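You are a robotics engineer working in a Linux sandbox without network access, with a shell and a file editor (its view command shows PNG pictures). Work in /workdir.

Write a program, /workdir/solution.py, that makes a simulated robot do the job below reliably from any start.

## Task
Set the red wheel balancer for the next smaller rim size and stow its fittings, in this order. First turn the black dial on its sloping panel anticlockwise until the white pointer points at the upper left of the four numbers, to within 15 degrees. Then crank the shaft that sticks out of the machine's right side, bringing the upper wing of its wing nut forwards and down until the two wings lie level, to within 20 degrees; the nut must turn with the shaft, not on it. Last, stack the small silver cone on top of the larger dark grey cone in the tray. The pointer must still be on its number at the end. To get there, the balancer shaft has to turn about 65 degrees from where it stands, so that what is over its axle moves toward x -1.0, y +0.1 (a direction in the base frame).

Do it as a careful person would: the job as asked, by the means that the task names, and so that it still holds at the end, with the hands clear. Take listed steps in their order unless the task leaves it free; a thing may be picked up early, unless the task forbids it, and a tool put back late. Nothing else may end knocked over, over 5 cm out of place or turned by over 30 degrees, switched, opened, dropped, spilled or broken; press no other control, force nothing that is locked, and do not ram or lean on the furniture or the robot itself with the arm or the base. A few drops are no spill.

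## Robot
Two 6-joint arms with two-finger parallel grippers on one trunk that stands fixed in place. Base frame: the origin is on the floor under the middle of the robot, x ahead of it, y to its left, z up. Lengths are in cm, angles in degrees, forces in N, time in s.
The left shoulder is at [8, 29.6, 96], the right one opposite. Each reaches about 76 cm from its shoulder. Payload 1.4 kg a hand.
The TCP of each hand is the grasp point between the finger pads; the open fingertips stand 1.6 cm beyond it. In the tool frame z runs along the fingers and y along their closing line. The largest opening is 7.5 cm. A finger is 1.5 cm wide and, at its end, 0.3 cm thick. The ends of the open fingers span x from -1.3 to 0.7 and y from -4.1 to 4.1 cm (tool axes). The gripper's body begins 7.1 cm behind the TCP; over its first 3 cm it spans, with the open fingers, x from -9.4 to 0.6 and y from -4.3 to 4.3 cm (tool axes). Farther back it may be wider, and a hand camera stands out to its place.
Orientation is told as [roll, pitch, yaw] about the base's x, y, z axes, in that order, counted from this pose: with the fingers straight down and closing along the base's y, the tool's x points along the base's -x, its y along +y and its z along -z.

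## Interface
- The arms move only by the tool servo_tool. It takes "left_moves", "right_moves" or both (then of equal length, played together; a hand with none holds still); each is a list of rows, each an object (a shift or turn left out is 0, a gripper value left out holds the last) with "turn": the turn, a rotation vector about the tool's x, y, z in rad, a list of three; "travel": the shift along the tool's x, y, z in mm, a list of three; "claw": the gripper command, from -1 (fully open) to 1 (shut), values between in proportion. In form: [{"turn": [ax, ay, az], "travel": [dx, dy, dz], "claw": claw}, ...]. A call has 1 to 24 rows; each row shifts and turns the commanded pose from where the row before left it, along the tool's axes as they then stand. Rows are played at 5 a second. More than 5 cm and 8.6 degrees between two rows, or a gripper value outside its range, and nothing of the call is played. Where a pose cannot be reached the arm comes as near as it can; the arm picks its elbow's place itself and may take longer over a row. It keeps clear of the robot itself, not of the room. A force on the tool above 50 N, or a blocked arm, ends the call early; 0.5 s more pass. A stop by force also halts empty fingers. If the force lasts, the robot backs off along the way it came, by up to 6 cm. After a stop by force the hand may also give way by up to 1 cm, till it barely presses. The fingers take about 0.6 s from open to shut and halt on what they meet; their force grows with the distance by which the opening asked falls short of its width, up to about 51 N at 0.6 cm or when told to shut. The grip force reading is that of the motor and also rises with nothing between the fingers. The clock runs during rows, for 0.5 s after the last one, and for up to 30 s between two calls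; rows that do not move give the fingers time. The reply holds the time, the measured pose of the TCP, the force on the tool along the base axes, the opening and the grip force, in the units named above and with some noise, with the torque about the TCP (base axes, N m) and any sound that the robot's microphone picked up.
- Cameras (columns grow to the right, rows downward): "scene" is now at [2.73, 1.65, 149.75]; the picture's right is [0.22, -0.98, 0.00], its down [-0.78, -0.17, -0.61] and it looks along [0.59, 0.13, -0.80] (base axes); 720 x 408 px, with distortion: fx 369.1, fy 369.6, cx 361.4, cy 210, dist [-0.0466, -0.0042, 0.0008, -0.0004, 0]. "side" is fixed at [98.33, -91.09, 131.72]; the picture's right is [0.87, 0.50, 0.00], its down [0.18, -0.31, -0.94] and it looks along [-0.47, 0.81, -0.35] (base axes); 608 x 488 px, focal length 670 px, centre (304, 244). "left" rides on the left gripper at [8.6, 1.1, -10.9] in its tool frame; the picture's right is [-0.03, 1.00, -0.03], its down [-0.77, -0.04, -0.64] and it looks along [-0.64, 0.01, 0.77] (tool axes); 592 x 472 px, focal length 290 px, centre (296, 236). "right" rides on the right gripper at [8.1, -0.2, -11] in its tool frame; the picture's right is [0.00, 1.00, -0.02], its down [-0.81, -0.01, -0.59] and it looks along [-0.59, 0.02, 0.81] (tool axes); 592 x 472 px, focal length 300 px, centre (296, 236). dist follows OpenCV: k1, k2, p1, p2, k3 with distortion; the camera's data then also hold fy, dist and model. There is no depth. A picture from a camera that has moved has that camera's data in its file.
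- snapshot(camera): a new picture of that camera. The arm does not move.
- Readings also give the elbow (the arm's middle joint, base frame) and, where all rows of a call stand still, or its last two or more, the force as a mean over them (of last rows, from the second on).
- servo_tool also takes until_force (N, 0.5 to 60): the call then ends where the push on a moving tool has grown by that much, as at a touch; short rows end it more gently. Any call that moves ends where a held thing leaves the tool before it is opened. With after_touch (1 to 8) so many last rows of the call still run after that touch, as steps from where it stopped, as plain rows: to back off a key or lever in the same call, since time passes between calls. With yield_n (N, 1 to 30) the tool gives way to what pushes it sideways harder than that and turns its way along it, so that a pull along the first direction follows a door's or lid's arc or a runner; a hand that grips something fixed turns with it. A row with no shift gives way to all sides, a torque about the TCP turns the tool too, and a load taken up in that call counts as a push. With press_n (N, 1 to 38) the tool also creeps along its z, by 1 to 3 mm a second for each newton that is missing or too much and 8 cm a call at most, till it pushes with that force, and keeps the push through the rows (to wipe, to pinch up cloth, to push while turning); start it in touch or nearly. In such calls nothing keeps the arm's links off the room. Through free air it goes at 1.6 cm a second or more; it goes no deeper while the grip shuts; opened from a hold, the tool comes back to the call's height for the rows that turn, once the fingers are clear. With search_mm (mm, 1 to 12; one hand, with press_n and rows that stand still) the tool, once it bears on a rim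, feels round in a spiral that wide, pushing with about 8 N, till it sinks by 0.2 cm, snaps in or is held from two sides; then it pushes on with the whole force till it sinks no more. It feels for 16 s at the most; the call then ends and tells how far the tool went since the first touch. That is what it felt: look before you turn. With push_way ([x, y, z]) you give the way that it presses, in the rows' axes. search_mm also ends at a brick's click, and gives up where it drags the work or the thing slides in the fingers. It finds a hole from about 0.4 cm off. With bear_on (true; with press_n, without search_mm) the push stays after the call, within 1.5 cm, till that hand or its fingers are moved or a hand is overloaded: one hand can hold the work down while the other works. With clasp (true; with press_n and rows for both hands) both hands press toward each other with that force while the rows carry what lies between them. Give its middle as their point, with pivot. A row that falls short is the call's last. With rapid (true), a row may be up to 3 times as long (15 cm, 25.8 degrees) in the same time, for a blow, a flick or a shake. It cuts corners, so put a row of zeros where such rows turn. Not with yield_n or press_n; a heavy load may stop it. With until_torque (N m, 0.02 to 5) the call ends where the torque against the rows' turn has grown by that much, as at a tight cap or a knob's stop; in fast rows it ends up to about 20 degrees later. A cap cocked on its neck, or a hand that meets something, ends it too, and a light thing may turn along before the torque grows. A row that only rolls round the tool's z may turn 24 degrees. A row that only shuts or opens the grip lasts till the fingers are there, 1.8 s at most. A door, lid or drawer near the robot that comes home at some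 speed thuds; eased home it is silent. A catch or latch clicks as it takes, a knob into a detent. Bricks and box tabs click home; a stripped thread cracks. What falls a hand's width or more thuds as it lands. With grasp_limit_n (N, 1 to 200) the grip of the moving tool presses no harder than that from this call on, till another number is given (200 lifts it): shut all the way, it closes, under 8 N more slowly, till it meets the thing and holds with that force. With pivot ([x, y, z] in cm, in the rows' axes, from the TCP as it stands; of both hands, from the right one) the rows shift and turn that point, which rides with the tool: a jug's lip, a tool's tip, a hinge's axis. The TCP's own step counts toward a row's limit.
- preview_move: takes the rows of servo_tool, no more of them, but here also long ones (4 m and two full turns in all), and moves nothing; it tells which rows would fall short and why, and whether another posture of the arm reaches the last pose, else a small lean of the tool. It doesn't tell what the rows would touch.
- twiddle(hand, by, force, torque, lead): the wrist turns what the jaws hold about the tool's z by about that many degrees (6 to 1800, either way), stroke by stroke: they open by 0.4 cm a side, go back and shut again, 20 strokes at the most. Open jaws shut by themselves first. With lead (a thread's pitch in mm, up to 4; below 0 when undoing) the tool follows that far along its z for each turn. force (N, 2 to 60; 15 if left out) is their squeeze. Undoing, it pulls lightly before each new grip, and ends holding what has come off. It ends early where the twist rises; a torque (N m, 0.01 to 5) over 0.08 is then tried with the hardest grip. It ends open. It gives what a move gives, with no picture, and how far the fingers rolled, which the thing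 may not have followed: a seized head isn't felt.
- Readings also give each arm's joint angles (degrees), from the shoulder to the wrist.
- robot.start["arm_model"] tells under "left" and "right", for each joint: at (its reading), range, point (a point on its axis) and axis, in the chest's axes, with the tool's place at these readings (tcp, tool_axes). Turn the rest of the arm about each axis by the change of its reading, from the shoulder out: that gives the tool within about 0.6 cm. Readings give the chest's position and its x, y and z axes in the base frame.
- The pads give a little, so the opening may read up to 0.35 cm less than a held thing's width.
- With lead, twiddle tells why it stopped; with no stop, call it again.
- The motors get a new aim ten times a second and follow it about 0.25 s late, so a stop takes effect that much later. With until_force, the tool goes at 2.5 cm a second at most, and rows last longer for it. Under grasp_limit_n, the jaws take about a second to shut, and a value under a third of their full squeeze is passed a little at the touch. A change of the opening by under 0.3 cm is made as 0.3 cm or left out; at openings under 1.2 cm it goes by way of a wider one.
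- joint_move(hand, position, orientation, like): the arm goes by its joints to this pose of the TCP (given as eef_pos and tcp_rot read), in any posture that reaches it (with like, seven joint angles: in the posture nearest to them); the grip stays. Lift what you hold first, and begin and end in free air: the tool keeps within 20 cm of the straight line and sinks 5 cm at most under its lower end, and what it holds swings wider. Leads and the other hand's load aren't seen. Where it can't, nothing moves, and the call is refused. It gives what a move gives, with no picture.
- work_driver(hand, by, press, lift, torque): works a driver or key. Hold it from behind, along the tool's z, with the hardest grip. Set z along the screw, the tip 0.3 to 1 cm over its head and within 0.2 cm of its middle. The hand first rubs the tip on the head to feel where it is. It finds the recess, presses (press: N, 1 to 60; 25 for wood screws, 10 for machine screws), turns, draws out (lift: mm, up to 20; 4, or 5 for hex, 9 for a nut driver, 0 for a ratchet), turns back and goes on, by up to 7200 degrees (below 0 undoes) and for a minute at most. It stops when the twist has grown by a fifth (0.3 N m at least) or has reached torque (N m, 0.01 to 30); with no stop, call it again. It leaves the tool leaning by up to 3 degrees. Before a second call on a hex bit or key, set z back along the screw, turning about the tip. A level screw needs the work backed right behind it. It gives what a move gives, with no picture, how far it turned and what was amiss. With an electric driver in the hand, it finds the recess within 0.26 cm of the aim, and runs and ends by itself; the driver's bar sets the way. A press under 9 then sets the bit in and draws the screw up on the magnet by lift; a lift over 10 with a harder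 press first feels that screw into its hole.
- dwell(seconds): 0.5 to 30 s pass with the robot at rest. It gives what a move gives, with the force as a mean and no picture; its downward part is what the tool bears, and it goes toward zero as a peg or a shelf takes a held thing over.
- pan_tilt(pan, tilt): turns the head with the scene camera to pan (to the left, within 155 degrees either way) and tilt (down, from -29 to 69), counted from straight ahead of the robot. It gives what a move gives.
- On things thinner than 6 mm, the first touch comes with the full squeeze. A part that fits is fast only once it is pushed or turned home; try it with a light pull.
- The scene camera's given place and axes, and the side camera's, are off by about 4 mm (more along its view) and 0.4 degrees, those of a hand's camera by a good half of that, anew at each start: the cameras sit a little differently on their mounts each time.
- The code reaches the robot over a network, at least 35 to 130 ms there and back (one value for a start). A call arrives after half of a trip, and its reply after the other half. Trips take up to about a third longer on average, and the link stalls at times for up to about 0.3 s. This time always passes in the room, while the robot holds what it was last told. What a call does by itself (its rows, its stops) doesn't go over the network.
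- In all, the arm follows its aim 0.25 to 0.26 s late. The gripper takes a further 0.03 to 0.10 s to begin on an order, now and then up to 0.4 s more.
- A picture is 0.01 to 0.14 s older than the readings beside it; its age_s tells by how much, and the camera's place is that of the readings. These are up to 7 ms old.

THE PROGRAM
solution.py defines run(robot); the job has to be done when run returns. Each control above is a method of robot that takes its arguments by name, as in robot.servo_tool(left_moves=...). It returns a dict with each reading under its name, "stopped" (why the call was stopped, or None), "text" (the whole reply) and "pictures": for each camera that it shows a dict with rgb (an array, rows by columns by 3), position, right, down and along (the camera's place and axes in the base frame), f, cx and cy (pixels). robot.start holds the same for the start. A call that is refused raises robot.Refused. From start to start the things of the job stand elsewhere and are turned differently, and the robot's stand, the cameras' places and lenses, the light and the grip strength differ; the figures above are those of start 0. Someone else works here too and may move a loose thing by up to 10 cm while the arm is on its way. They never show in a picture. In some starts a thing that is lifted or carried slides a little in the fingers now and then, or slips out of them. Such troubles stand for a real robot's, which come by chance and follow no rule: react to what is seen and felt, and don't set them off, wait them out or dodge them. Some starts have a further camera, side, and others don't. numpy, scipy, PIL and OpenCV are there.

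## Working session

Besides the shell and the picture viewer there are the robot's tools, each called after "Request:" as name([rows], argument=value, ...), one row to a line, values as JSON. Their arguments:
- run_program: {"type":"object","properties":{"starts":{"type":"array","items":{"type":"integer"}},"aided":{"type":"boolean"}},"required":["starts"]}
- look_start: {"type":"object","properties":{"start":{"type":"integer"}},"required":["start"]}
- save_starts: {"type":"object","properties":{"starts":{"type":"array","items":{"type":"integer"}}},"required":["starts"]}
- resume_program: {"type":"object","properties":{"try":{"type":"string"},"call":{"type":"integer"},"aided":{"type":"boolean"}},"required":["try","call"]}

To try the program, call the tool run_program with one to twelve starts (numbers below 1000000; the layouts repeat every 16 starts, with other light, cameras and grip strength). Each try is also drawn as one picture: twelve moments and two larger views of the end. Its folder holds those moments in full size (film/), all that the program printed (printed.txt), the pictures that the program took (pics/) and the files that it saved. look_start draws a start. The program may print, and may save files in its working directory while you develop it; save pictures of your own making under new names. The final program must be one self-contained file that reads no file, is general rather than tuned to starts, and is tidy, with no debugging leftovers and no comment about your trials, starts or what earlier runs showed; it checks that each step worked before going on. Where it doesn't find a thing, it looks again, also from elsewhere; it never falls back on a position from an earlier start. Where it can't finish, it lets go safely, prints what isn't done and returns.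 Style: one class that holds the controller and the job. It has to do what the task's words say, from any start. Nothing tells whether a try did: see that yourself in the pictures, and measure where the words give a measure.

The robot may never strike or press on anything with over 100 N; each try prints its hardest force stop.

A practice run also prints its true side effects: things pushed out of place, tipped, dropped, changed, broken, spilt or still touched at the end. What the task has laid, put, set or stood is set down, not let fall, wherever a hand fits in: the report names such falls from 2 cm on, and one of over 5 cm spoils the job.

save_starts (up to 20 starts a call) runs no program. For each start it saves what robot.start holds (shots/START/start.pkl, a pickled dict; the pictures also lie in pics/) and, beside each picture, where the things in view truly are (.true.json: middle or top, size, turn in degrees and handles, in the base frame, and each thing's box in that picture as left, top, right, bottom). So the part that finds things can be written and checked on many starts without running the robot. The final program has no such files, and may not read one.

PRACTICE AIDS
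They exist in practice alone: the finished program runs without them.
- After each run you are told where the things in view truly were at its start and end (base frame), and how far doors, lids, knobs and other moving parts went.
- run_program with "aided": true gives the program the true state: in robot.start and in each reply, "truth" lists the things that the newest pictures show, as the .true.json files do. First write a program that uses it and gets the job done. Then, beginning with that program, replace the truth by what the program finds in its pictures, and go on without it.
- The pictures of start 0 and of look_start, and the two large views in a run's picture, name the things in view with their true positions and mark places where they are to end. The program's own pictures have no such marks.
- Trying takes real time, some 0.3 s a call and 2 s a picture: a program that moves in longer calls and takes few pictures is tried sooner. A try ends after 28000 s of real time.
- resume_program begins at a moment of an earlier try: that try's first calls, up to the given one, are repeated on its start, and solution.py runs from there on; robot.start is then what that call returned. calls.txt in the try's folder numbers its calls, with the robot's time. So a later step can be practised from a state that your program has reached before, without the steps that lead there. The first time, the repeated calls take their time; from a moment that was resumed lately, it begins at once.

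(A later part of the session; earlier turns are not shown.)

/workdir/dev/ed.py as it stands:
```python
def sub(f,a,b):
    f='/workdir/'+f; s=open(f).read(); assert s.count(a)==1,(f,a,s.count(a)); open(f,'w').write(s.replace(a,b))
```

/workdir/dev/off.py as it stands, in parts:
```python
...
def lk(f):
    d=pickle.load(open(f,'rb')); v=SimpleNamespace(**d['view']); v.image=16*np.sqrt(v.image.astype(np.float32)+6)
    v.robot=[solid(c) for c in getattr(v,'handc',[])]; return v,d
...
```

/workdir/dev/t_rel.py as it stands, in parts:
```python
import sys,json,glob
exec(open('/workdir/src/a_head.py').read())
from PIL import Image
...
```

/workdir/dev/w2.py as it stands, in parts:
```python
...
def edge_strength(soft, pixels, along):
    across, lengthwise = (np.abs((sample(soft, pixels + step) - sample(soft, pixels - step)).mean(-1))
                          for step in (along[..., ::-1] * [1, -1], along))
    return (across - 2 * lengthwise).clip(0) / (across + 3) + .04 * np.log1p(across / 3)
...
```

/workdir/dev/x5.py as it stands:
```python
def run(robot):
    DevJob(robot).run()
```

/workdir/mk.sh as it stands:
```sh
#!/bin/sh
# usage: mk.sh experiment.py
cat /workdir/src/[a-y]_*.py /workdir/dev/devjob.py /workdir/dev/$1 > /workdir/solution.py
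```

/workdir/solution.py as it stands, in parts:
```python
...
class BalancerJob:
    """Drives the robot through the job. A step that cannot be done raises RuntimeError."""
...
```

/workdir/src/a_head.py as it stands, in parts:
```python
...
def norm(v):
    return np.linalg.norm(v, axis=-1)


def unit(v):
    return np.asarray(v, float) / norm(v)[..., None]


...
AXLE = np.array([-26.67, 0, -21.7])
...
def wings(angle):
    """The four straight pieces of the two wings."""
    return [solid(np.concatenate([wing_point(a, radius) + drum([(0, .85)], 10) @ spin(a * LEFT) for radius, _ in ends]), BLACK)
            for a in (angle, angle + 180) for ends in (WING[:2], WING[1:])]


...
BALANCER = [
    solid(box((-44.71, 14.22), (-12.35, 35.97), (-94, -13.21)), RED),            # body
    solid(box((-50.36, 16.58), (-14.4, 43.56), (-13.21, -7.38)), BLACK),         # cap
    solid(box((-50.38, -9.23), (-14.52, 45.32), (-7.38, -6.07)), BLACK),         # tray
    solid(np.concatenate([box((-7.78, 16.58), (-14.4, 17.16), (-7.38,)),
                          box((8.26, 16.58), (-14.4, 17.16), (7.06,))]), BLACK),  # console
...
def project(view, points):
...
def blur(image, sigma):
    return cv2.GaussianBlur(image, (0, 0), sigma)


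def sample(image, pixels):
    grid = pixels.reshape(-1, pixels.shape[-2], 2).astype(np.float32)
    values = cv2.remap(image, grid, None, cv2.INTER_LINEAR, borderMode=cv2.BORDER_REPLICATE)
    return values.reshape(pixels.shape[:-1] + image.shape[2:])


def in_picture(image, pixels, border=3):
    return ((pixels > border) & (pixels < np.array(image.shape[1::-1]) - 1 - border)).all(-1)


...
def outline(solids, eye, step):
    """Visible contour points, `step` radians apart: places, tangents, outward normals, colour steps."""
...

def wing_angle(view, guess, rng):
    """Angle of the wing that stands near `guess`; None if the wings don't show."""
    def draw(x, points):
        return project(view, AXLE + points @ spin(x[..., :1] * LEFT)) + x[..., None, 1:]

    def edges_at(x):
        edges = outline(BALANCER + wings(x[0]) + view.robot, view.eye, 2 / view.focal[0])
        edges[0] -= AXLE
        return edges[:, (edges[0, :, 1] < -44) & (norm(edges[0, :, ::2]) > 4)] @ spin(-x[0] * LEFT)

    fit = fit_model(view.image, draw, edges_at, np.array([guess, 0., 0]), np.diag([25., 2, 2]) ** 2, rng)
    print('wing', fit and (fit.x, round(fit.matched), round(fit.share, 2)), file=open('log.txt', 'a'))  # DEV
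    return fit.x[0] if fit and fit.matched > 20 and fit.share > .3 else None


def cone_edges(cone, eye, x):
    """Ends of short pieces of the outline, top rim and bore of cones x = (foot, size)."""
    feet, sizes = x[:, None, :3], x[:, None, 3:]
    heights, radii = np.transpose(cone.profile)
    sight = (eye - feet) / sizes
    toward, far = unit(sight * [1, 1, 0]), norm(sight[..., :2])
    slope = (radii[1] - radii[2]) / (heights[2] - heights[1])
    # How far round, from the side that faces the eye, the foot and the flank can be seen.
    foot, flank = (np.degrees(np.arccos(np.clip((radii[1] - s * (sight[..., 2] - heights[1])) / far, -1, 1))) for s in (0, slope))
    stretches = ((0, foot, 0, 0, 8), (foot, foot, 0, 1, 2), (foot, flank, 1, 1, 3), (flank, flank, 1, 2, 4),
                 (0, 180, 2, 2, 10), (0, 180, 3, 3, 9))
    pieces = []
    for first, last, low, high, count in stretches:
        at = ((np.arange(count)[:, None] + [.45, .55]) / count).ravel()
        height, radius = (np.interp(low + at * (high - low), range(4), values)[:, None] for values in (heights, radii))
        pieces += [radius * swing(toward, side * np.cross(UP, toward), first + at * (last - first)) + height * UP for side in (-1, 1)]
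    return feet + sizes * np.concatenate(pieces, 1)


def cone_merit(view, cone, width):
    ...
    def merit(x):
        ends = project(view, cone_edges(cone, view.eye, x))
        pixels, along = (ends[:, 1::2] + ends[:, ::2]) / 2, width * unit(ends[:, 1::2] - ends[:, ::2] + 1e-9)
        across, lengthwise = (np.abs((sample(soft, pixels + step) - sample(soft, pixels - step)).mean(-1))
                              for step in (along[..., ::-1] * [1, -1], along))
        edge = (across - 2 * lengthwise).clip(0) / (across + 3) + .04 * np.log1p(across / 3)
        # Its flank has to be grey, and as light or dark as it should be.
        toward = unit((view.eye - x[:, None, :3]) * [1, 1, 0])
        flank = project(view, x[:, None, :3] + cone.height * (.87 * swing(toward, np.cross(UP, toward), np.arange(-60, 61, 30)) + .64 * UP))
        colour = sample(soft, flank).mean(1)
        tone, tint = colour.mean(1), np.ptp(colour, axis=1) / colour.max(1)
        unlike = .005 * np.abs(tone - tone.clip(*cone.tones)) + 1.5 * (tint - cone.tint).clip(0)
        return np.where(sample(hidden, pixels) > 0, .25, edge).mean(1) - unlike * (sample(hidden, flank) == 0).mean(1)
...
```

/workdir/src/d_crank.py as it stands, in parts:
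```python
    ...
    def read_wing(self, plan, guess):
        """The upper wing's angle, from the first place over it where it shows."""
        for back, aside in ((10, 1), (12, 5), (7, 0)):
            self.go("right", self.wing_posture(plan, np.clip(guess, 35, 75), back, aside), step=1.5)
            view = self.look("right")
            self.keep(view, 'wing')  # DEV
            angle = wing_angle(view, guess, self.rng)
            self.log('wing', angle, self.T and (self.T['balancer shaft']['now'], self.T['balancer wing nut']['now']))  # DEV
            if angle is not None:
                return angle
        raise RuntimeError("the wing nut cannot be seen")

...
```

```bash
cd /workdir/dev && cp -r ../src src_bak3 && cat ed.py && python3 - <<'E'
from ed import sub
s=open('/workdir/src/a_head.py').read()
a=s[s.index('def wing_angle('):s.index('def cone_edges(')]
sub('src/a_head.py',a,'''def edge_strength(image, pixels, along):
    """How clearly an edge, light or dark, runs through each pixel by the step `along`; about 1 at best."""
    across, lengthwise = (np.abs((sample(image, pixels + step) - sample(image, pixels - step)).mean(-1))
                          for step in (along[..., ::-1] * [1, -1], along))
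    return (across - 2 * lengthwise).clip(0) / (across + 3) + .04 * np.log1p(across / 3)


def wing_angle(view):
    """Angle of the upper wing; None if the wings don't show clearly."""
    soft = blur(view.image, 1.5)

    def merit(angle):
        points, tangents, _, _ = outline(BALANCER + wings(angle) + view.robot, view.eye, 3 / view.focal[0])
        pixels = project(view, points)
        shown = in_picture(soft, pixels) & (points[:, 1] < -44) & (norm((points - AXLE)[:, ::2]) > 4)
        return edge_strength(soft, pixels, 2 * unit(project(view, points + .05 * tangents) - pixels)) @ shown / (shown.sum() + 15)

    angles = np.arange(1., 140, 2)
    merits = np.array([merit(angle) for angle in angles])
    best = angles[merits.argmax()]
    print('wing', best, merits.max().round(2), merits[np.abs(angles - best) > 16].max().round(2), file=open('log.txt', 'a'))  # DEV
    return best if merits.max() > max(.33, 1.35 * merits[np.abs(angles - best) > 16].max()) else None


''')
sub('src/a_head.py','''        pixels, along = (ends[:, 1::2] + ends[:, ::2]) / 2, width * unit(ends[:, 1::2] - ends[:, ::2] + 1e-9)
        across, lengthwise = (np.abs((sample(soft, pixels + step) - sample(soft, pixels - step)).mean(-1))
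                              for step in (along[..., ::-1] * [1, -1], along))
        edge = (across - 2 * lengthwise).clip(0) / (across + 3) + .04 * np.log1p(across / 3)
''','''        pixels = (ends[:, 1::2] + ends[:, ::2]) / 2
        edge = edge_strength(soft, pixels, width * unit(ends[:, 1::2] - ends[:, ::2] + 1e-9))
''')
sub('src/d_crank.py','wing_angle(view, guess, self.rng)','wing_angle(view)')
E
cat > w3.py <<'E'
from off import *
for f in sorted(glob.glob('../runs/*/v*_wing.pkl'))[int(sys.argv[1])::2]:
    v,d=lk(f); t=d['T']['balancer shaft']['now']; a=wing_angle(v)
    print(f[8:-9],t,a,'' if a is not None and abs(a-t)<4 else 'BAD',flush=True)
E
(python3 w3.py 0 > /tmp/w2a.txt & python3 w3.py 1 > /tmp/w2b.txt; wait); cat /tmp/w2a.txt /tmp/w2b.txt | wc -l; grep BAD /tmp/w2?.txt
cat > /workdir/final.sh <<'E'
#!/bin/sh
( cat /workdir/src/[a-y]_*.py | grep -v '# DEV'; printf '\n\ndef run(robot):\n    BalancerJob(robot).run()\n' ) > /workdir/solution.py
E
chmod +x /workdir/final.sh; cd /workdir; ./mk.sh x5.py
```

```text
def sub(f,a,b):
    f='/workdir/'+f; s=open(f).read(); assert s.count(a)==1,(f,a,s.count(a)); open(f,'w').write(s.replace(a,b))
127
/tmp/w2a.txt:020_start14/v002 25.0 None BAD
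/tmp/w2b.txt:020_start14/v001 25.0 None BAD
/tmp/w2b.txt:020_start14/v003 25.0 None BAD
```

Request:
run_program(starts=[103,76,78,79,64,65,66,119], aided=true)

```text
start 103: the program ran to its end; ended at 326 s after 226 calls; force stops 0; side effects: none; picture: runs/050_start103/film.png
truly, at the start (base frame, cm): rim size dial middle [77.9, -4.3, 95.7], turned to 160.0 degrees (shut 0.0, open 240.0); balancer shaft middle [34.9, -15.7, 72.8], turned to 25.0 degrees (shut 0.0, open 360.0); centring cone middle [55.7, 23.2, 89.7], turned -129.0 degrees; centring cone middle [47.1, 9.7, 89.9], turned 69.0 degrees; wheel weight middle [39.2, 20.5, 88.3], turned -98.0 degrees; wheel weight middle [48.6, 30.0, 88.4], turned -115.0 degrees; balancer wing nut middle [28.2, -23.9, 72.8], turned to 0.0 degrees (shut 0.0, open 180.0); wheel weight middle [59.4, 43.0, 88.3], turned -124.0 degrees; balancer start button middle [70.0, -12.0, 93.9], slid to -0.0 (shut 0.0, open 0.6); balancer calibrate button middle [74.1, -15.3, 98.7], slid to -0.0 (shut 0.0, open 0.6); crumpled duster middle [65.0, 11.6, 90.9], its own corners [[62.8, 26.4, 88.0], [51.3, 6.4, 88.1], [67.9, -2.3, 89.5], [78.1, 17.8, 88.0]], 53% lying open; spanner middle [68.5, 42.8, 88.3], turned -125.0 degrees; wheel weight middle [67.4, 55.2, 88.3], turned -124.0 degrees
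truly, at the end (base frame, cm): rim size dial middle [77.9, -4.3, 95.7], turned to 85.6 degrees (shut 0.0, open 240.0); balancer shaft middle [34.9, -15.7, 72.8], turned to 94.8 degrees (shut 0.0, open 360.0); centring cone middle [47.0, 9.6, 93.6], turned -129.0 degrees; centring cone middle [47.1, 9.7, 89.9], turned 69.0 degrees; wheel weight middle [39.2, 20.5, 88.3], turned -98.0 degrees; wheel weight middle [48.6, 30.0, 88.4], turned -115.0 degrees
truly, parts that move: rim size dial turns from 0 (shut) to 240 (open) degrees: 160 at the start, 85.5 to 160.2 on the way, 85.6 at the end; balancer shaft turns from 0 (shut) to 360 (open) degrees: 25 at the start, 25 to 94.8 on the way, 94.8 at the end; balancer wing nut turns from 0 (shut) to 180 (open) degrees: 0 at the start, 0 to 0.1 on the way, 0.1 at the end; balancer start button slides from 0 (shut) to 6 (open) mm: -0 at the start, -0 to -0 on the way, -0 at the end; balancer calibrate button slides from 0 (shut) to 6 (open) mm: -0 at the start, -0 to -0 on the way, -0 at the end

start 76: the program ran to its end; ended at 254 s after 167 calls; force stops 0; side effects: none; picture: runs/050_start76/film.png
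truly, at the start (base frame, cm): rim size dial middle [80.6, 13.7, 94.9], turned to 160.0 degrees (shut 0.0, open 240.0); balancer shaft middle [53.6, -21.9, 71.9], turned to 25.0 degrees (shut 0.0, open 360.0); centring cone middle [46.0, 21.7, 88.8], turned -91.0 degrees; centring cone middle [48.5, 5.6, 89.1], turned 85.0 degrees; wheel weight middle [35.0, 53.9, 87.5], turned -96.0 degrees; wheel weight middle [36.1, 37.8, 87.5], turned -82.0 degrees; balancer wing nut middle [53.4, -32.5, 71.9], turned to 0.0 degrees (shut 0.0, open 180.0); spanner middle [44.1, 45.4, 87.4], turned 91.0 degrees; wheel weight middle [36.1, 23.5, 87.5], turned 115.0 degrees; wheel weight middle [35.2, 10.5, 87.5], turned -66.0 degrees; weights bag middle [62.1, 41.6, 88.5]
truly, at the end (base frame, cm): rim size dial middle [80.6, 13.7, 94.9], turned to 84.0 degrees (shut 0.0, open 240.0); balancer shaft middle [53.6, -21.9, 71.9], turned to 92.8 degrees (shut 0.0, open 360.0); centring cone middle [48.5, 5.8, 92.7], turned -91.0 degrees; centring cone middle [48.5, 5.6, 89.1], turned 85.0 degrees; wheel weight middle [35.0, 53.9, 87.5], turned -96.0 degrees; wheel weight middle [36.1, 37.8, 87.5], turned -82.0 degrees; spanner middle [44.1, 45.4, 87.4], turned 91.0 degrees; wheel weight middle [36.1, 23.5, 87.5], turned 115.0 degrees
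truly, parts that move: rim size dial turns from 0 (shut) to 240 (open) degrees: 160 at the start, 84 to 160 on the way, 84 at the end; balancer shaft turns from 0 (shut) to 360 (open) degrees: 25 at the start, 25 to 92.8 on the way, 92.8 at the end; balancer wing nut turns from 0 (shut) to 180 (open) degrees: 0 at the start, 0 to 0.3 on the way, 0.3 at the end; balancer calibrate button slides from 0 (shut) to 6 (open) mm: -0 at the start, -0 to -0 on the way, -0 at the end; balancer start button slides from 0 (shut) to 6 (open) mm: -0 at the start, -0 to -0 on the way, -0 at the end

start 78: the program ran to its end; ended at 473 s after 332 calls; force stops 0; side effects: none; picture: runs/050_start78/film.png
truly, at the start (base frame, cm): rim size dial middle [68.1, -37.3, 95.9], turned to 160.0 degrees (shut 0.0, open 240.0); balancer shaft middle [22.9, -42.1, 72.5], turned to 25.0 degrees (shut 0.0, open 360.0); centring cone middle [49.9, -6.1, 89.8], turned -138.0 degrees; centring cone middle [41.5, -19.6, 90.2], turned 119.0 degrees; wheel weight middle [34.4, -7.4, 88.4], turned 74.0 degrees; wheel weight middle [55.9, 12.7, 88.4], turned -122.0 degrees; wheel weight middle [44.1, 4.7, 88.4], turned -118.0 degrees; wheel weight middle [67.2, 23.4, 88.4], turned -140.0 degrees; crumpled duster middle [57.1, -19.3, 91.0], its own corners [[57.5, -4.0, 88.1], [42.3, -22.6, 88.0], [56.9, -34.0, 88.1], [71.3, -15.3, 88.1]], 51% lying open; balancer wing nut middle [14.9, -49.3, 72.5], turned to 0.0 degrees (shut 0.0, open 180.0); balancer start button middle [58.9, -43.8, 94.1], slid to -0.0 (shut 0.0, open 0.6); spanner middle [65.4, 11.3, 88.3], turned -136.0 degrees; balancer calibrate button middle [62.5, -47.7, 98.9], slid to -0.0 (shut 0.0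, open 0.6)
truly, at the end (base frame, cm): rim size dial middle [68.1, -37.3, 95.9], turned to 77.9 degrees (shut 0.0, open 240.0); balancer shaft middle [22.9, -42.1, 72.5], turned to 93.1 degrees (shut 0.0, open 360.0); centring cone middle [41.7, -19.5, 94.1], turned -147.0 degrees; centring cone middle [41.4, -19.6, 90.1], turned 119.0 degrees; balancer wing nut middle [14.9, -49.3, 72.5], turned to 0.1 degrees (shut 0.0, open 180.0)
truly, parts that move: rim size dial turns from 0 (shut) to 240 (open) degrees: 160 at the start, 77.5 to 161 on the way, 77.9 at the end; balancer shaft turns from 0 (shut) to 360 (open) degrees: 25 at the start, 25 to 93.1 on the way, 93.1 at the end; balancer wing nut turns from 0 (shut) to 180 (open) degrees: 0 at the start, 0 to 0.1 on the way, 0.1 at the end; balancer start button slides from 0 (shut) to 6 (open) mm: -0 at the start, -0 to -0 on the way, -0 at the end; balancer calibrate button slides from 0 (shut) to 6 (open) mm: -0 at the start, -0 to -0 on the way, -0 at the end

start 79: the program ran to its end; ended at 232 s after 148 calls; force stops 0; side effects: none; picture: runs/050_start79/film.png
truly, at the start (base frame, cm): rim size dial middle [73.8, 12.1, 86.1], turned to 160.0 degrees (shut 0.0, open 240.0); balancer shaft middle [46.8, -18.5, 65.1], turned to 25.0 degrees (shut 0.0, open 360.0); centring cone middle [42.9, 21.6, 80.5], turned -95.0 degrees; centring cone middle [42.4, 11.5, 80.8], turned -80.0 degrees; wheel weight middle [34.7, 24.6, 79.3], turned 102.0 degrees; wheel weight middle [32.6, 12.3, 79.3], turned -62.0 degrees; wheel weight middle [34.8, 36.7, 79.3], turned -86.0 degrees; crumpled duster middle [55.8, 17.5, 81.7], its own corners [[46.0, 27.4, 79.1], [48.0, 6.4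, 79.1], [66.0, 8.9, 80.3], [62.7, 28.7, 79.0]], 51% lying open; spanner middle [42.1, 42.7, 79.3], turned -95.0 degrees; weights bag middle [58.7, 38.4, 80.1]; wheel weight middle [34.6, 52.2, 79.6], turned -99.0 degrees
truly, at the end (base frame, cm): rim size dial middle [73.8, 12.1, 86.1], turned to 83.2 degrees (shut 0.0, open 240.0); balancer shaft middle [46.8, -18.5, 65.1], turned to 91.1 degrees (shut 0.0, open 360.0); centring cone middle [42.7, 11.6, 84.2], turned -95.0 degrees; centring cone middle [42.4, 11.5, 80.8], turned -80.0 degrees; wheel weight middle [34.6, 52.2, 79.6], turned -99.0 degrees; wheel weight middle [34.8, 36.7, 79.3], turned -86.0 degrees; spanner middle [42.1, 42.7, 79.3], turned -95.0 degrees; wheel weight middle [34.7, 24.6, 79.3], turned 102.0 degrees
truly, parts that move: rim size dial turns from 0 (shut) to 240 (open) degrees: 160 at the start, 83.2 to 160 on the way, 83.2 at the end; balancer shaft turns from 0 (shut) to 360 (open) degrees: 25 at the start, 25 to 91.1 on the way, 91.1 at the end; balancer calibrate button slides from 0 (shut) to 6 (open) mm: -0 at the start, -0 to -0 on the way, -0 at the end; balancer start button slides from 0 (shut) to 6 (open) mm: -0 at the start, -0 to -0 on the way, -0 at the end; balancer wing nut turns from 0 (shut) to 180 (open) degrees: -0 at the start, -0 to 0.5 on the way, 0.5 at the end

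start 64: the program ran to its end; ended at 236 s after 157 calls; force stops 0; side effects: none; picture: runs/050_start64/film.png
truly, at the start (base frame, cm): rim size dial middle [70.3, 19.2, 86.3], turned to 160.0 degrees (shut 0.0, open 240.0); balancer shaft middle [44.6, -12.2, 65.4], turned to 25.0 degrees (shut 0.0, open 360.0); centring cone middle [39.2, 27.6, 80.8], turned -93.0 degrees; centring cone middle [38.4, 12.7, 81.0], turned 82.0 degrees; wheel weight middle [30.3, 30.3, 79.6], turned 104.0 degrees; wheel weight middle [30.2, 17.1, 79.6], turned -61.0 degrees; wheel weight middle [30.6, 44.4, 79.6], turned -83.0 degrees; crumpled duster middle [52.1, 24.0, 82.0], its own corners [[42.2, 33.5, 79.3], [44.5, 13.4, 79.3], [61.9, 15.4, 80.6], [58.7, 35.6, 79.3]], 53% lying open; spanner middle [38.0, 48.2, 79.5], turned -94.0 degrees; weights bag middle [54.4, 44.9, 80.4]; wheel weight middle [30.6, 57.4, 79.6], turned -95.0 degrees; balancer wing nut middle [44.1, -21.8, 65.4], turned to -0.0 degrees (shut 0.0, open 180.0); balancer start button middle [68.6, 9.3, 84.7], slid to -0.0 (shut 0.0, open 0.6)
truly, at the end (base frame, cm): rim size dial middle [70.3, 19.2, 86.3], turned to 80.5 degrees (shut 0.0, open 240.0); balancer shaft middle [44.6, -12.2, 65.4], turned to 89.5 degrees (shut 0.0, open 360.0); centring cone middle [38.5, 12.6, 84.5], turned -93.0 degrees; centring cone middle [38.4, 12.7, 81.0], turned 82.0 degrees; wheel weight middle [30.6, 57.4, 79.6], turned -95.0 degrees; wheel weight middle [30.6, 44.4, 79.6], turned -83.0 degrees; spanner middle [38.0, 48.2, 79.5], turned -94.0 degrees; wheel weight middle [30.3, 30.3, 79.6], turned 104.0 degrees
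truly, parts that move: rim size dial turns from 0 (shut) to 240 (open) degrees: 160 at the start, 80.5 to 160 on the way, 80.5 at the end; balancer shaft turns from 0 (shut) to 360 (open) degrees: 25 at the start, 25 to 89.5 on the way, 89.5 at the end; balancer wing nut turns from 0 (shut) to 180 (open) degrees: -0 at the start, -0 to 0.1 on the way, 0.1 at the end; balancer start button slides from 0 (shut) to 6 (open) mm: -0 at the start, -0 to -0 on the way, -0 at the end; balancer calibrate button slides from 0 (shut) to 6 (open) mm: -0 at the start, -0 to -0 on the way, -0 at the end

start 65: the program ran to its end; ended at 225 s after 150 calls; force stops 0; side effects: none; picture: runs/050_start65/film.png
truly, at the start (base frame, cm): rim size dial middle [73.4, 23.3, 87.7], turned to 160.0 degrees (shut 0.0, open 240.0); balancer shaft middle [50.8, -11.5, 66.3], turned to 25.0 degrees (shut 0.0, open 360.0); centring cone middle [40.8, 28.4, 82.0], turned -87.0 degrees; centring cone middle [42.5, 16.7, 82.3], turned 111.0 degrees; wheel weight middle [30.8, 30.7, 80.8], turned -69.0 degrees; wheel weight middle [31.2, 16.3, 80.9], turned -51.0 degrees; balancer wing nut middle [51.3, -21.4, 66.3], turned to -0.0 degrees (shut 0.0, open 180.0); wheel weight middle [29.1, 42.4, 80.8], turned -72.0 degrees; crumpled duster middle [54.4, 26.2, 83.5], its own corners [[44.0, 35.0, 80.5], [48.1, 14.5, 80.5], [64.8, 19.4, 81.7], [59.5, 38.1, 80.5]], 48% lying open; spanner middle [38.6, 48.7, 80.7], turned -85.0 degrees; weights bag middle [54.4, 47.7, 81.7]; wheel weight middle [28.7, 56.9, 80.8], turned -86.0 degrees
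truly, at the end (base frame, cm): rim size dial middle [73.4, 23.3, 87.7], turned to 79.2 degrees (shut 0.0, open 240.0); balancer shaft middle [50.8, -11.5, 66.3], turned to 91.4 degrees (shut 0.0, open 360.0); centring cone middle [42.6, 16.9, 85.8], turned -87.0 degrees; centring cone middle [42.5, 16.7, 82.3], turned 111.0 degrees; wheel weight middle [28.7, 56.9, 80.8], turned -86.0 degrees; wheel weight middle [29.1, 42.4, 80.8], turned -72.0 degrees; spanner middle [38.6, 48.7, 80.7], turned -85.0 degrees; wheel weight middle [30.8, 30.7, 80.8], turned -69.0 degrees
truly, parts that move: rim size dial turns from 0 (shut) to 240 (open) degrees: 160 at the start, 79.2 to 160 on the way, 79.2 at the end; balancer shaft turns from 0 (shut) to 360 (open) degrees: 25 at the start, 25 to 91.4 on the way, 91.4 at the end; balancer wing nut turns from 0 (shut) to 180 (open) degrees: -0 at the start, -0 to 0.6 on the way, 0.6 at the end; balancer calibrate button slides from 0 (shut) to 6 (open) mm: -0 at the start, -0 to -0 on the way, -0 at the end; balancer start button slides from 0 (shut) to 6 (open) mm: -0 at the start, -0 to -0 on the way, -0 at the end

start 66: the program ran to its end; ended at 257 s after 183 calls; force stops 0; side effects: none; picture: runs/050_start66/film.png
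truly, at the start (base frame, cm): rim size dial middle [80.8, 31.4, 97.8], turned to 160.0 degrees (shut 0.0, open 240.0); balancer shaft middle [55.1, -6.0, 74.4], turned to 25.0 degrees (shut 0.0, open 360.0); centring cone middle [45.4, 37.9, 91.6], turned -88.0 degrees; centring cone middle [47.9, 26.1, 91.9], turned 13.0 degrees; wheel weight middle [34.9, 40.4, 90.3], turned -72.0 degrees; wheel weight middle [35.6, 54.3, 90.2], turned -83.0 degrees; balancer wing nut middle [55.4, -16.8, 74.4], turned to 0.0 degrees (shut 0.0, open 180.0); spanner middle [42.3, 60.8, 90.2], turned -86.0 degrees; wheel weight middle [35.6, 25.7, 90.3], turned -54.0 degrees; wheel weight middle [33.5, 69.4, 90.3], turned -93.0 degrees; crumpled duster middle [60.1, 34.9, 93.1], its own corners [[48.5, 44.9, 90.0], [52.8, 21.8, 90.0], [70.7, 25.0, 89.9], [66.2, 47.9, 89.9]], 49% lying open; weights bag middle [60.6, 58.6, 91.2]
truly, at the end (base frame, cm): rim size dial middle [80.8, 31.4, 97.8], turned to 79.8 degrees (shut 0.0, open 240.0); balancer shaft middle [55.1, -6.0, 74.4], turned to 91.9 degrees (shut 0.0, open 360.0); centring cone middle [47.9, 26.2, 95.8], turned -88.0 degrees; centring cone middle [47.9, 26.1, 91.9], turned 13.0 degrees; wheel weight middle [35.6, 54.3, 90.2], turned -83.0 degrees; wheel weight middle [34.9, 40.4, 90.3], turned -72.0 degrees; wheel weight middle [33.5, 69.4, 90.3], turned -93.0 degrees; spanner middle [42.3, 60.8, 90.2], turned -86.0 degrees; wheel weight middle [35.6, 25.7, 90.3], turned -54.0 degrees
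truly, parts that move: rim size dial turns from 0 (shut) to 240 (open) degrees: 160 at the start, 79.8 to 160 on the way, 79.8 at the end; balancer shaft turns from 0 (shut) to 360 (open) degrees: 25 at the start, 25 to 91.9 on the way, 91.9 at the end; balancer wing nut turns from 0 (shut) to 180 (open) degrees: 0 at the start, 0 to 0.1 on the way, 0.1 at the end; balancer calibrate button slides from 0 (shut) to 6 (open) mm: -0 at the start, -0 to -0 on the way, -0 at the end; balancer start button slides from 0 (shut) to 6 (open) mm: -0 at the start, -0 to -0 on the way, -0 at the end

start 119: the program ran to its end; ended at 275 s after 189 calls; force stops 0; side effects: none; picture: runs/050_start119/film.png
truly, at the start (base frame, cm): rim size dial middle [77.9, -4.3, 95.7], turned to 160.0 degrees (shut 0.0, open 240.0); balancer shaft middle [34.9, -15.7, 72.8], turned to 25.0 degrees (shut 0.0, open 360.0); centring cone middle [55.7, 23.2, 89.7], turned -129.0 degrees; centring cone middle [47.1, 9.7, 89.9], turned 69.0 degrees; wheel weight middle [39.2, 20.5, 88.3], turned -98.0 degrees; wheel weight middle [48.6, 30.0, 88.4], turned -115.0 degrees; balancer wing nut middle [28.2, -23.9, 72.8], turned to 0.0 degrees (shut 0.0, open 180.0); wheel weight middle [59.4, 43.0, 88.3], turned -124.0 degrees; balancer start button middle [70.0, -12.0, 93.9], slid to -0.0 (shut 0.0, open 0.6); balancer calibrate button middle [74.1, -15.3, 98.7], slid to -0.0 (shut 0.0, open 0.6); crumpled duster middle [65.0, 11.6, 90.9], its own corners [[62.8, 26.4, 88.0], [51.3, 6.4, 88.1], [67.9, -2.3, 89.5], [78.1, 17.8, 88.0]], 53% lying open; spanner middle [68.5, 42.8, 88.3], turned -125.0 degrees; wheel weight middle [67.4, 55.2, 88.3], turned -124.0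 degrees
truly, at the end (base frame, cm): rim size dial middle [77.9, -4.3, 95.7], turned to 78.4 degrees (shut 0.0, open 240.0); balancer shaft middle [34.9, -15.7, 72.8], turned to 91.9 degrees (shut 0.0, open 360.0); centring cone middle [47.3, 9.5, 93.6], turned -130.0 degrees; centring cone middle [47.1, 9.7, 89.9], turned 69.0 degrees; wheel weight middle [39.2, 20.5, 88.3], turned -98.0 degrees; wheel weight middle [48.6, 30.0, 88.4], turned -115.0 degrees
truly, parts that move: rim size dial turns from 0 (shut) to 240 (open) degrees: 160 at the start, 78.4 to 160.3 on the way, 78.4 at the end; balancer shaft turns from 0 (shut) to 360 (open) degrees: 25 at the start, 25 to 91.9 on the way, 91.9 at the end; balancer wing nut turns from 0 (shut) to 180 (open) degrees: 0 at the start, 0 to 0.1 on the way, 0.1 at the end; balancer start button slides from 0 (shut) to 6 (open) mm: -0 at the start, -0 to -0 on the way, -0 at the end; balancer calibrate button slides from 0 (shut) to 6 (open) mm: -0 at the start, -0 to -0 on the way, -0 at the end
```

```bash
cd /workdir && grep -v "lower\|push " runs/050_start78/log.txt | cut -c1-190 | head -120; cat runs/050_*/printed.txt; grep -h "^wing" runs/050_*/log.txt
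```

```text
  30.9 look right True (271, 0.76) err [ 0.3  0.9  1.   3.7 -5.1  0.2] moved [0.2 0.9 2. ]
  30.9 plan right [  2.5   1.5  23.   -6.7 -15.4] [  5.   54.5  47.4  34.4 -39.4 -33.4]
  34.1 look right True (301, 0.88) err [-0.   0.7  1.   3.6 -5.4  0.2] moved [-0.3 -0.1  0.1]
  35.8 look right True (275, 0.85) err [-0.4  0.6  1.1  3.7 -5.4  0.2] moved [-0.3 -0.1  0.1]
  35.8 missing 79.0 80
  41.1 look right True (284, 0.71) err [-0.3  0.7  1.2  3.4 -5.5  0.4] moved [-0.  0. -0.]
  45.8   in F [-0.4  0.6  1. ] w 5.7 q [  5.  58.  41.  37. -40. -33.] el 40.1 lag [-0.   0.2  0.1]
  54.8   rolled F [-0.8  0.6  1.1] w 3.98 q [  7.  56.  51.  31. -40. -77.] el 50.8 lag [ 0.1  0.4 -0.1]
  61.9 look right True (305, 0.88) err [-0.4  0.6  1.2  3.7 -5.4  0.3] moved [ 0. -0.  0.]
  61.9 missing 35.0 34
  67.2 look right True (243, 0.7) err [-0.3  0.7  1.2  3.4 -5.3  0.4] moved [-0.  0. -0.]
  71.9   in F [-3.4 -3.9 -0.3] w 5.67 q [  5.  57.  42.  37. -40. -38.] el 42.1 lag [-0.1 -0.3  0.2]
  79.2   rolled F [ 5.3 10.1  4.6] w 4.05 q [  7.  56.  50.  32. -40. -72.] el 49.7 lag [0.2 0.1 0. ]
  86.3 look right True (298, 0.87) err [-0.4  0.4  1.2  3.7 -5.4  0.1] moved [-0.  -0.1  0. ]
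  86.3 missing -2.0 -2
 104.5 look right True (93, 0.85) err [-3.1 -1.7 -0.2 -5.6  0.9 -3. ] moved [-1.7 -0.3 -0.1]
 104.5 plan [ 1.6 10.7 -4.6] 7.0
 106.9   >> right hand out of reach, approached as far as the arm can: row 2 (row 2: joint 4 at its end (1 is at the shoulder); short by 0.4 cm and 2.0 degrees)
 108.0 look right True (107, 0.72) err [-3.1 -1.6 -0.3 -5.2  1.6 -3.2] moved [-0.  -0.2  0.2]
wing 25.0 0.62 0.23
 108.0 wing 25.0 (25.0, 0.0)
 113.8 look right True (142, 0.79) err [-2.8 -1.9 -0.2 -4.8  0.9 -3.2] moved [-0.  -0.1 -0.1]
 139.5 look right True (109, 0.75) err [-2.9 -1.  -1.1 -5.1  1.8 -3.5] moved [ 0.1  0.1 -0.1]
wing 95.0 0.67 0.29
 139.5 wing 95.0 (93.1, 0.1)
 147.3 duster moved [0. 0. 0. 0. 0. 0.]
 147.3 head <[-34.8   7.1  -6.7] s1.00 m0.73> <[-30.6  -7.7  -6.7] s1.00 m0.65> (array([  4.3, -14.9,   4.2]), 0)
 157.5 look right True (183, 0.7) err [ 0.2  1.6  0.7  5.1 -3.9 -0.7] moved [ 0.2 -0.2 -0.2]
 162.5 look right True (75, 0.88) err [-0.8  1.3  0.9  5.3 -4.6 -1.6] moved [-0.3 -0.3  0.2]
 162.5 over <[-35.1   7.8  -6.7] s1.00 m0.78>
 165.8 look right False (20, 0.4) err [-0.2  1.6  0.3  5.6 -2.1 -2.3] moved [ 0.   0.1 -0. ]
 165.8 over <[-35.4   7.7  -6.7] s0.98 m0.81>
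 174.2 down <[-35.    8.   -7.1] s1.03 m0.81> [0.3 0.4 0. ] dia 7.6
 175.6 picked 7.35
 181.6 STOP stopped in row 1 (right hand): the held thing left the tool; the commanded pose is now the measured one
 187.1 release False 0.42 (array([  4.5, -15.2,   4.2]), 0) [-0.  -0.1  2.5]
 197.3 duster moved [0.1 0.1 0.  0.1 0.1 0. ]
 197.3 end <[-35.2   7.4  -6.7] s1.02 m0.79> <[-32.6  -8.9  -3.1] s1.08 m0.26> [-2.  -1.2  0. ] False true (array([  4.5, -15.2,   4.2]), 0)
 197.3 head <[-35.2   7.4  -6.7] s1.02 m0.79> <[-30.5  -7.8  -6.7] s1.00 m0.64> (array([  4.5, -15.2,   4.2]), 0)
 207.4 look right True (170, 0.72) err [ 0.2  1.6  0.8  5.1 -3.8 -0.8] moved [ 0.1  0.1 -0.3]
 212.3 look right True (78, 0.88) err [-0.8  1.2  1.1  5.4 -4.3 -1.7] moved [-0.3 -0.3  0.2]
 212.3 over <[-35.4   8.   -6.7] s1.00 m0.79>
 215.6 look right False (25, 0.45) err [-0.3  1.5  0.3  5.3 -2.1 -2. ] moved [ 0.  0. -0.]
 215.6 over <[-35.5   7.8  -6.7] s0.98 m0.80>
 225.6 down <[-35.1   8.2  -7.2] s1.03 m0.80> [0.3 0.4 0. ] dia 7.62
 227.5 picked 7.35
 232.5 STOP stopped in row 4 (right hand): the held thing left the tool; the commanded pose is now the measured one
 238.3 release False 0.17 (array([  4.5, -15. ,   4.2]), 0) [ 0.  -0.   2.5]
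 248.3 duster moved [0.1 0.1 0.  0.1 0.1 0. ]
 248.3 end <[-35.2   7.2  -6.7] s1.01 m0.77> <[-32.6  -9.3  -3.2] s1.01 m0.24> [-2.1 -1.5  0. ] False true (array([  4.5, -15. ,   4.2]), 0)
 248.3 head <[-35.2   7.2  -6.7] s1.01 m0.77> <[-30.6  -7.8  -6.7] s1.00 m0.68> (array([  4.5, -15. ,   4.2]), 0)
 258.4 look right True (166, 0.88) err [ 0.2  1.5  1.2  4.4 -3.6 -0.9] moved [ 0.1  0.1 -0.2]
 263.0 look right True (74, 0.93) err [-1.   1.6  1.2  5.  -4.2 -2.2] moved [-0.2 -0.1  0.3]
 263.0 over <[-35.4   7.8  -6.7] s1.00 m0.78>
 266.3 look right False (26, 0.57) err [-0.4  1.4  0.4  3.8 -2.3 -2.1] moved [-0.  0. -0.]
 266.3 over <[-35.7   7.6  -6.7] s0.99 m0.78>
 274.9 down <[-35.8   7.5  -6.6] s0.98 m0.78> [-0.4 -0.4 -0. ] dia 7.23
 276.3 picked 7.4
 284.4 STOP stopped in row 4 (right hand): the held thing left the tool; the commanded pose is now the measured one
 290.1 release False 0.4 (array([  4.5, -15.3,   4.2]), 0) [ 0.  -0.1  2.5]
 300.0 duster moved [0.1 0.1 0.  0.1 0.1 0. ]
 300.0 end <[-35.1   7.5  -6.7] s1.02 m0.82> <[-32.9  -9.4  -2.6] s0.99 m0.25> [-2.3 -1.6  0. ] False true (array([  4.5, -15.3,   4.2]), 0)
 300.0 head <[-35.1   7.5  -6.7] s1.02 m0.82> <[-30.7  -7.7  -6.7] s1.00 m0.67> (array([  4.5, -15.3,   4.2]), 0)
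 310.4 look left True (53, 0.81) err [ 0.7  0.8  0.8  3.   1.5 -4.7] moved [0.4 0.7 1.5]
 315.3 look left False None err None moved [-0.  0. -0.]
 315.3 over <[-34.4   8.1  -6.7] s1.04 m0.69>
 318.4 look left False None err None moved [-0.  0. -0.]
 318.4 over <[-33.4   8.7  -6.7] s1.01 m0.72>
 329.3 shaken [-2.2 -0.4  1.4]
 334.2 STOP stopped in row 8 (left hand): the arm was blocked (hand on something outside); the commanded pose is now the measured one
 334.2 down <[-36.2   9.7  -4.3] s0.80 m0.72> [-1.2  1.2  0. ] dia 5.9
 349.9 down <[-34.9   9.2  -5.4] s0.90 m0.72> [3.2 0.  0. ] dia 6.64
 358.6 down <[-34.9   9.3  -5.4] s0.89 m0.72> [ 3.1  0.8 -0. ] dia 6.61
 361.8 picked 0.0
 367.0 release False 0.73 (array([  1.9, -16.7,   4.2]), 0) [-2.2 -0.7  2.6]
 377.9 duster moved [0.4 3.3 0.  0.1 0.1 0.1]
 377.9 end <[-32.5   8.8  -6.7] s1.03 m0.75> <[-32.8  -9.1  -2.7] s1.03 m0.25> [-2.1 -1.3  0. ] False true (array([  1.9, -16.7,   4.2]), 0)
 377.9 head <[-32.5   8.8  -6.7] s1.03 m0.75> <[-30.6  -7.8  -6.7] s1.01 m0.65> (array([  1.9, -16.7,   4.2]), 0)
 387.7 look right True (190, 0.7) err [ 0.6  1.7  1.1  5.2 -3.  -0.6] moved [ 0.3  0.1 -0.3]
 392.4 look right True (102, 0.88) err [-0.7  1.1  1.2  5.3 -4.1 -1.3] moved [-0.3 -0.2  0.2]
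 392.4 over <[-32.8   9.2  -6.7] s1.00 m0.77>
 395.7 look right True (56, 0.71) err [-0.7  1.1  1.2  5.3 -4.2 -1.1] moved [-0. -0.  0.]
 395.7 over <[-32.9   9.1  -6.7] s0.99 m0.77>
 405.2 down <[-32.4   9.4  -7.1] s1.04 m0.77> [ 0.5  0.4 -0. ] dia 7.68
 418.2 down <[-32.5   9.4  -7.1] s1.03 m0.77> [-0.2 -0.2  0. ] dia 7.64
 419.6 picked 7.33
 434.9 offset [ 4.7 -5.5 -1.3] [-0.1  0.1 -0.1] [0.2 0.8 0. ] 0.68 0.62 true (array([ 4.6, -5.3, -1.1]), 1)
 444.6 offset [ 0.  -0.2 -0.5] [-0.2 -0.1 -0.1] [ 0.1 -0.1 -0.2] 0.64 0.36 true (array([-0.2, -0.2, -0.1]), 1)
 449.0 release True -0.01 (array([-0.1, -0.3, -0. ]), 1) [-0.1 -0.   2.3]
 457.8 duster moved [0.4 3.3 0.  0.1 0.1 0.1]
 457.8 end <[-27.8  -6.3  -6.7] s1.07 m0.67> <[-30.3  -7.4  -3.1] s1.00 m0.66> [-0.1 -0.3  0. ] True true (array([-0.1, -0.3, -0. ]), 1)
 468.3 look right True (300, 0.76) err [ 0.2  0.8  0.9  3.7 -5.1  0.1] moved [ 0.3  0.5 -0.2]
 468.3 check 43.0 42
wing 25.0 0.71 0.31
wing 93.0 0.62 0.22
wing 25.0 0.78 0.39
wing 91.0 0.73 0.34
wing 25.0 0.59 0.22
wing 91.0 0.67 0.27
wing 25.0 0.55 0.16
wing 93.0 0.6 0.24
wing 25.0 0.61 0.18
wing 93.0 0.73 0.27
wing 25.0 0.5 0.14
wing 97.0 0.69 0.3
wing 25.0 0.62 0.23
wing 95.0 0.67 0.29
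wing 25.0 0.6 0.17
wing 91.0 0.68 0.29
```

View /workdir/runs/050_start78/film.png

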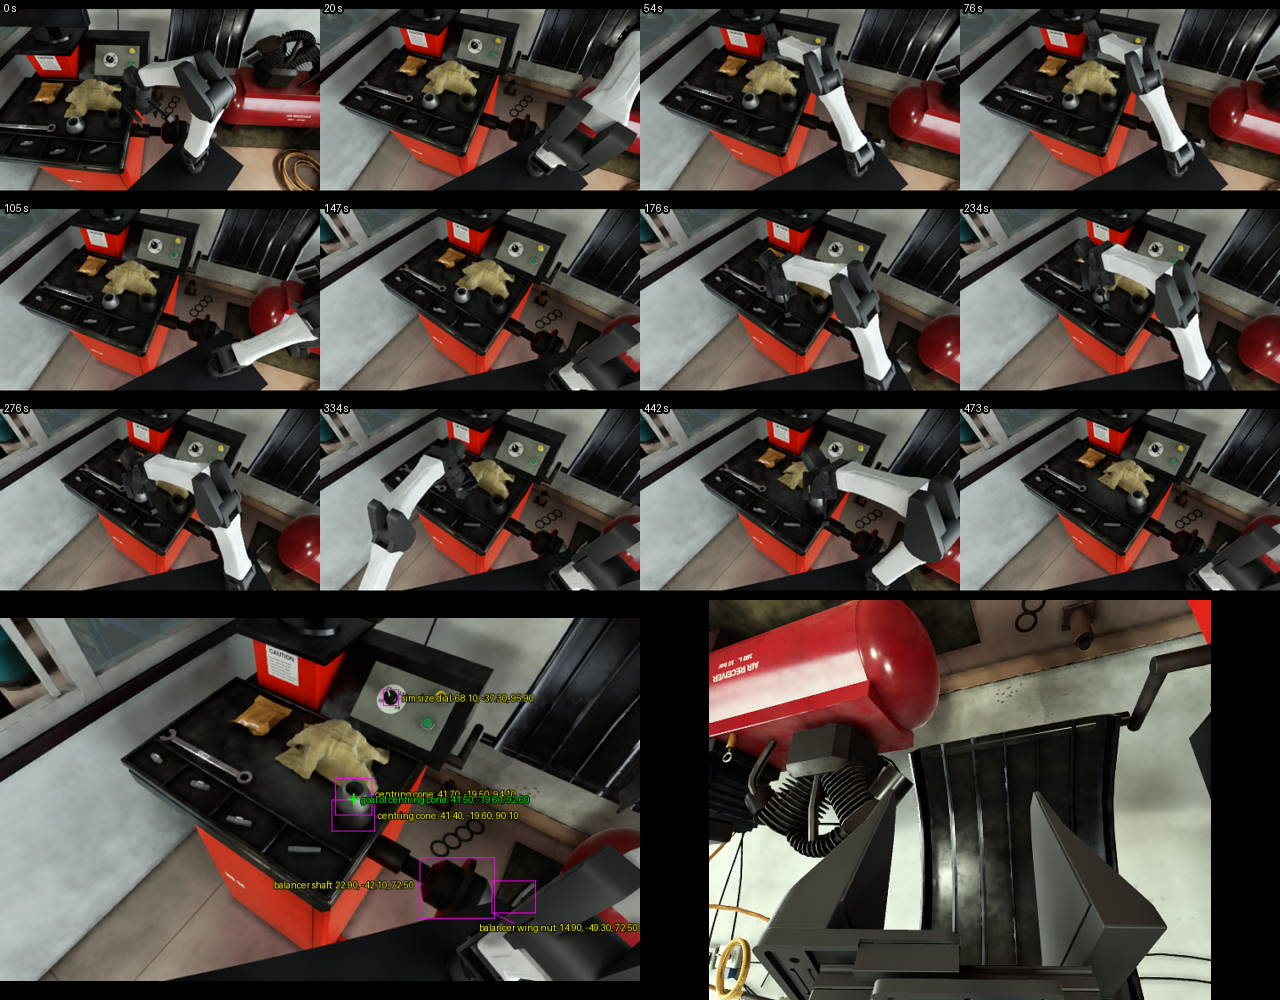

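```bash
cd /workdir && awk '$1>162 && $1<182 || $1>215 && $1<233 || $1>266 && $1<285 || $1>318 && $1<335 || $1>395 && $1<435' runs/050_start78/log.txt | cut -c1-170; grep -n "" runs/050_start78/calls.txt | sed -n 118,135p | cut -c1-260; grep -c "left the tool" runs/0[2-5]*/log.txt | grep -v ":0"
```

```text
 162.5 look right True (75, 0.88) err [-0.8  1.3  0.9  5.3 -4.6 -1.6] moved [-0.3 -0.3  0.2]
 162.5 over <[-35.1   7.8  -6.7] s1.00 m0.78>
 165.8 look right False (20, 0.4) err [-0.2  1.6  0.3  5.6 -2.1 -2.3] moved [ 0.   0.1 -0. ]
 165.8 over <[-35.4   7.7  -6.7] s0.98 m0.81>
 167.3   lower 2.0 -0.1 [-0.1 -0.   1.6]
 168.2   lower 1.5 0.6 [-0.2  0.1  1.8]
 169.4   lower 1.0 1.2 [-0.1  0.1  1.1]
 170.6   lower 0.5 1.4 [-0.1  0.   1. ]
 171.8   lower 0.0 1.7 [0.1 0.1 0.5]
 173.0   lower -0.5 4.7 [ 0.1  0.  -0.4]
 174.2   lower -1.0 6.5 [ 0.1  0.  -0.4]
 174.2 down <[-35.    8.   -7.1] s1.03 m0.81> [0.3 0.4 0. ] dia 7.6
 175.6 picked 7.35
 181.6 STOP stopped in row 1 (right hand): the held thing left the tool; the commanded pose is now the measured one
 215.6 look right False (25, 0.45) err [-0.3  1.5  0.3  5.3 -2.1 -2. ] moved [ 0.  0. -0.]
 215.6 over <[-35.5   7.8  -6.7] s0.98 m0.80>
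 216.9   lower 2.0 0.3 [-0.  -0.2  0.8]
 218.1   lower 1.5 1.1 [0.  0.  1.6]
 219.3   lower 1.0 1.8 [-0.  -0.1  1. ]
 220.4   lower 0.5 1.0 [0.  0.1 0.9]
 221.6   lower 0.0 1.0 [0.1 0.1 0.8]
 223.0   lower -0.5 0.9 [-0.1  0.1 -0.3]
 224.2   lower -1.0 2.4 [ 0.   0.1 -0.4]
 225.6   lower -1.5 9.9 [ 0.1  0.1 -0.4]
 225.6 down <[-35.1   8.2  -7.2] s1.03 m0.80> [0.3 0.4 0. ] dia 7.62
 227.5 picked 7.35
 232.5 STOP stopped in row 4 (right hand): the held thing left the tool; the commanded pose is now the measured one
 266.3 look right False (26, 0.57) err [-0.4  1.4  0.4  3.8 -2.3 -2.1] moved [-0.  0. -0.]
 266.3 over <[-35.7   7.6  -6.7] s0.99 m0.78>
 267.7   lower 2.0 0.6 [0.1 0.  1.6]
 268.6   lower 1.5 1.7 [-0.2 -0.1  1.4]
 269.6   lower 1.0 1.5 [-0.1  0.1  1.2]
 270.8   lower 0.5 1.5 [0.  0.1 1. ]
 272.2   lower 0.0 2.3 [0.1 0.  0.5]
 273.5   lower -0.5 3.5 [ 0.1 -0.   0.2]
 274.9   lower -1.0 6.1 [0.3 0.3 0.1]
 274.9 down <[-35.8   7.5  -6.6] s0.98 m0.78> [-0.4 -0.4 -0. ] dia 7.23
 276.3 picked 7.4
 284.4 STOP stopped in row 4 (right hand): the held thing left the tool; the commanded pose is now the measured one
 318.4 look left False None err None moved [-0.  0. -0.]
 318.4 over <[-33.4   8.7  -6.7] s1.01 m0.72>
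 320.5   lower 2.0 16.8 [-2.9 -0.9  2.7]
 322.8   lower 1.5 22.3 [-3.  -1.   2.4]
 324.9   lower 1.0 24.7 [-2.1 -0.4  1.5]
 326.9   lower 0.5 27.6 [-2.2 -0.4  1.3]
 329.3 shaken [-2.2 -0.4  1.4]
 331.5   lower 0.0 36.1 [-2.3 -0.4  1.2]
 334.2 STOP stopped in row 8 (left hand): the arm was blocked (hand on something outside); the commanded pose is now the measured one
 334.2   lower -0.5 0.7 [-1.6 -0.2  2.5]
 334.2 down <[-36.2   9.7  -4.3] s0.80 m0.72> [-1.2  1.2  0. ] dia 5.9
 395.7 look right True (56, 0.71) err [-0.7  1.1  1.2  5.3 -4.2 -1.1] moved [-0. -0.  0.]
 395.7 over <[-32.9   9.1  -6.7] s0.99 m0.77>
 397.1   lower 2.0 2.3 [0.1 0.1 2.1]
 398.3   lower 1.5 0.8 [-0.1 -0.1  1.1]
 399.3   lower 1.0 -0.3 [-0.  -0.1  1.1]
 400.4   lower 0.5 2.3 [0.1 0.  0.5]
 401.4   lower 0.0 1.8 [-0.1  0.   0. ]
 402.6   lower -0.5 3.1 [ 0.   0.  -0.4]
 403.8   lower -1.0 2.0 [ 0.1 -0.  -0.4]
 405.2   lower -1.5 4.4 [ 0.  -0.  -0.4]
 405.2 down <[-32.4   9.4  -7.1] s1.04 m0.77> [ 0.5  0.4 -0. ] dia 7.68
 410.6   lower 2.0 -1.5 [0.  0.1 2.2]
 411.8   lower 1.5 0.4 [0.  0.1 1.7]
 413.0   lower 1.0 1.8 [-0.   0.   1.1]
 414.2   lower 0.5 0.6 [0. 0. 1.]
 415.6   lower 0.0 1.7 [0.1 0.  0.1]
 416.8   lower -0.5 3.0 [0.1 0.1 0.1]
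 418.2   lower -1.0 6.6 [0.1 0.1 0.1]
 418.2 down <[-32.5   9.4  -7.1] s1.03 m0.77> [-0.2 -0.2  0. ] dia 7.64
 419.6 picked 7.33
 434.9 offset [ 4.7 -5.5 -1.3] [-0.1  0.1 -0.1] [0.2 0.8 0. ] 0.68 0.62 true (array([ 4.6, -5.3, -1.1]), 1)
118:118 180.3 s servo_tool
119:119 181.6 s servo_tool
120:120 181.6 s snapshot
121:121 183.2 s servo_tool
122:122 184.2 s servo_tool
123:123 185.2 s servo_tool
124:124 186.1 s servo_tool
125:125 187.1 s servo_tool
126:126 187.2 s snapshot
127:127 188.2 s servo_tool
128:128 189.2 s servo_tool
129:129 190.3 s servo_tool
130:130 191.5 s servo_tool
131:131 196.3 s servo_tool
132:132 197.3 s pan_tilt
133:133 197.4 s snapshot
134:134 202.6 s servo_tool
135:135 207.4 s servo_tool
runs/021_start45/log.txt:1
runs/026_start57/log.txt:1
runs/027_start39/log.txt:1
runs/027_start59/log.txt:2
runs/028_start46/log.txt:1
runs/032_start30/log.txt:1
runs/050_start78/log.txt:3
```

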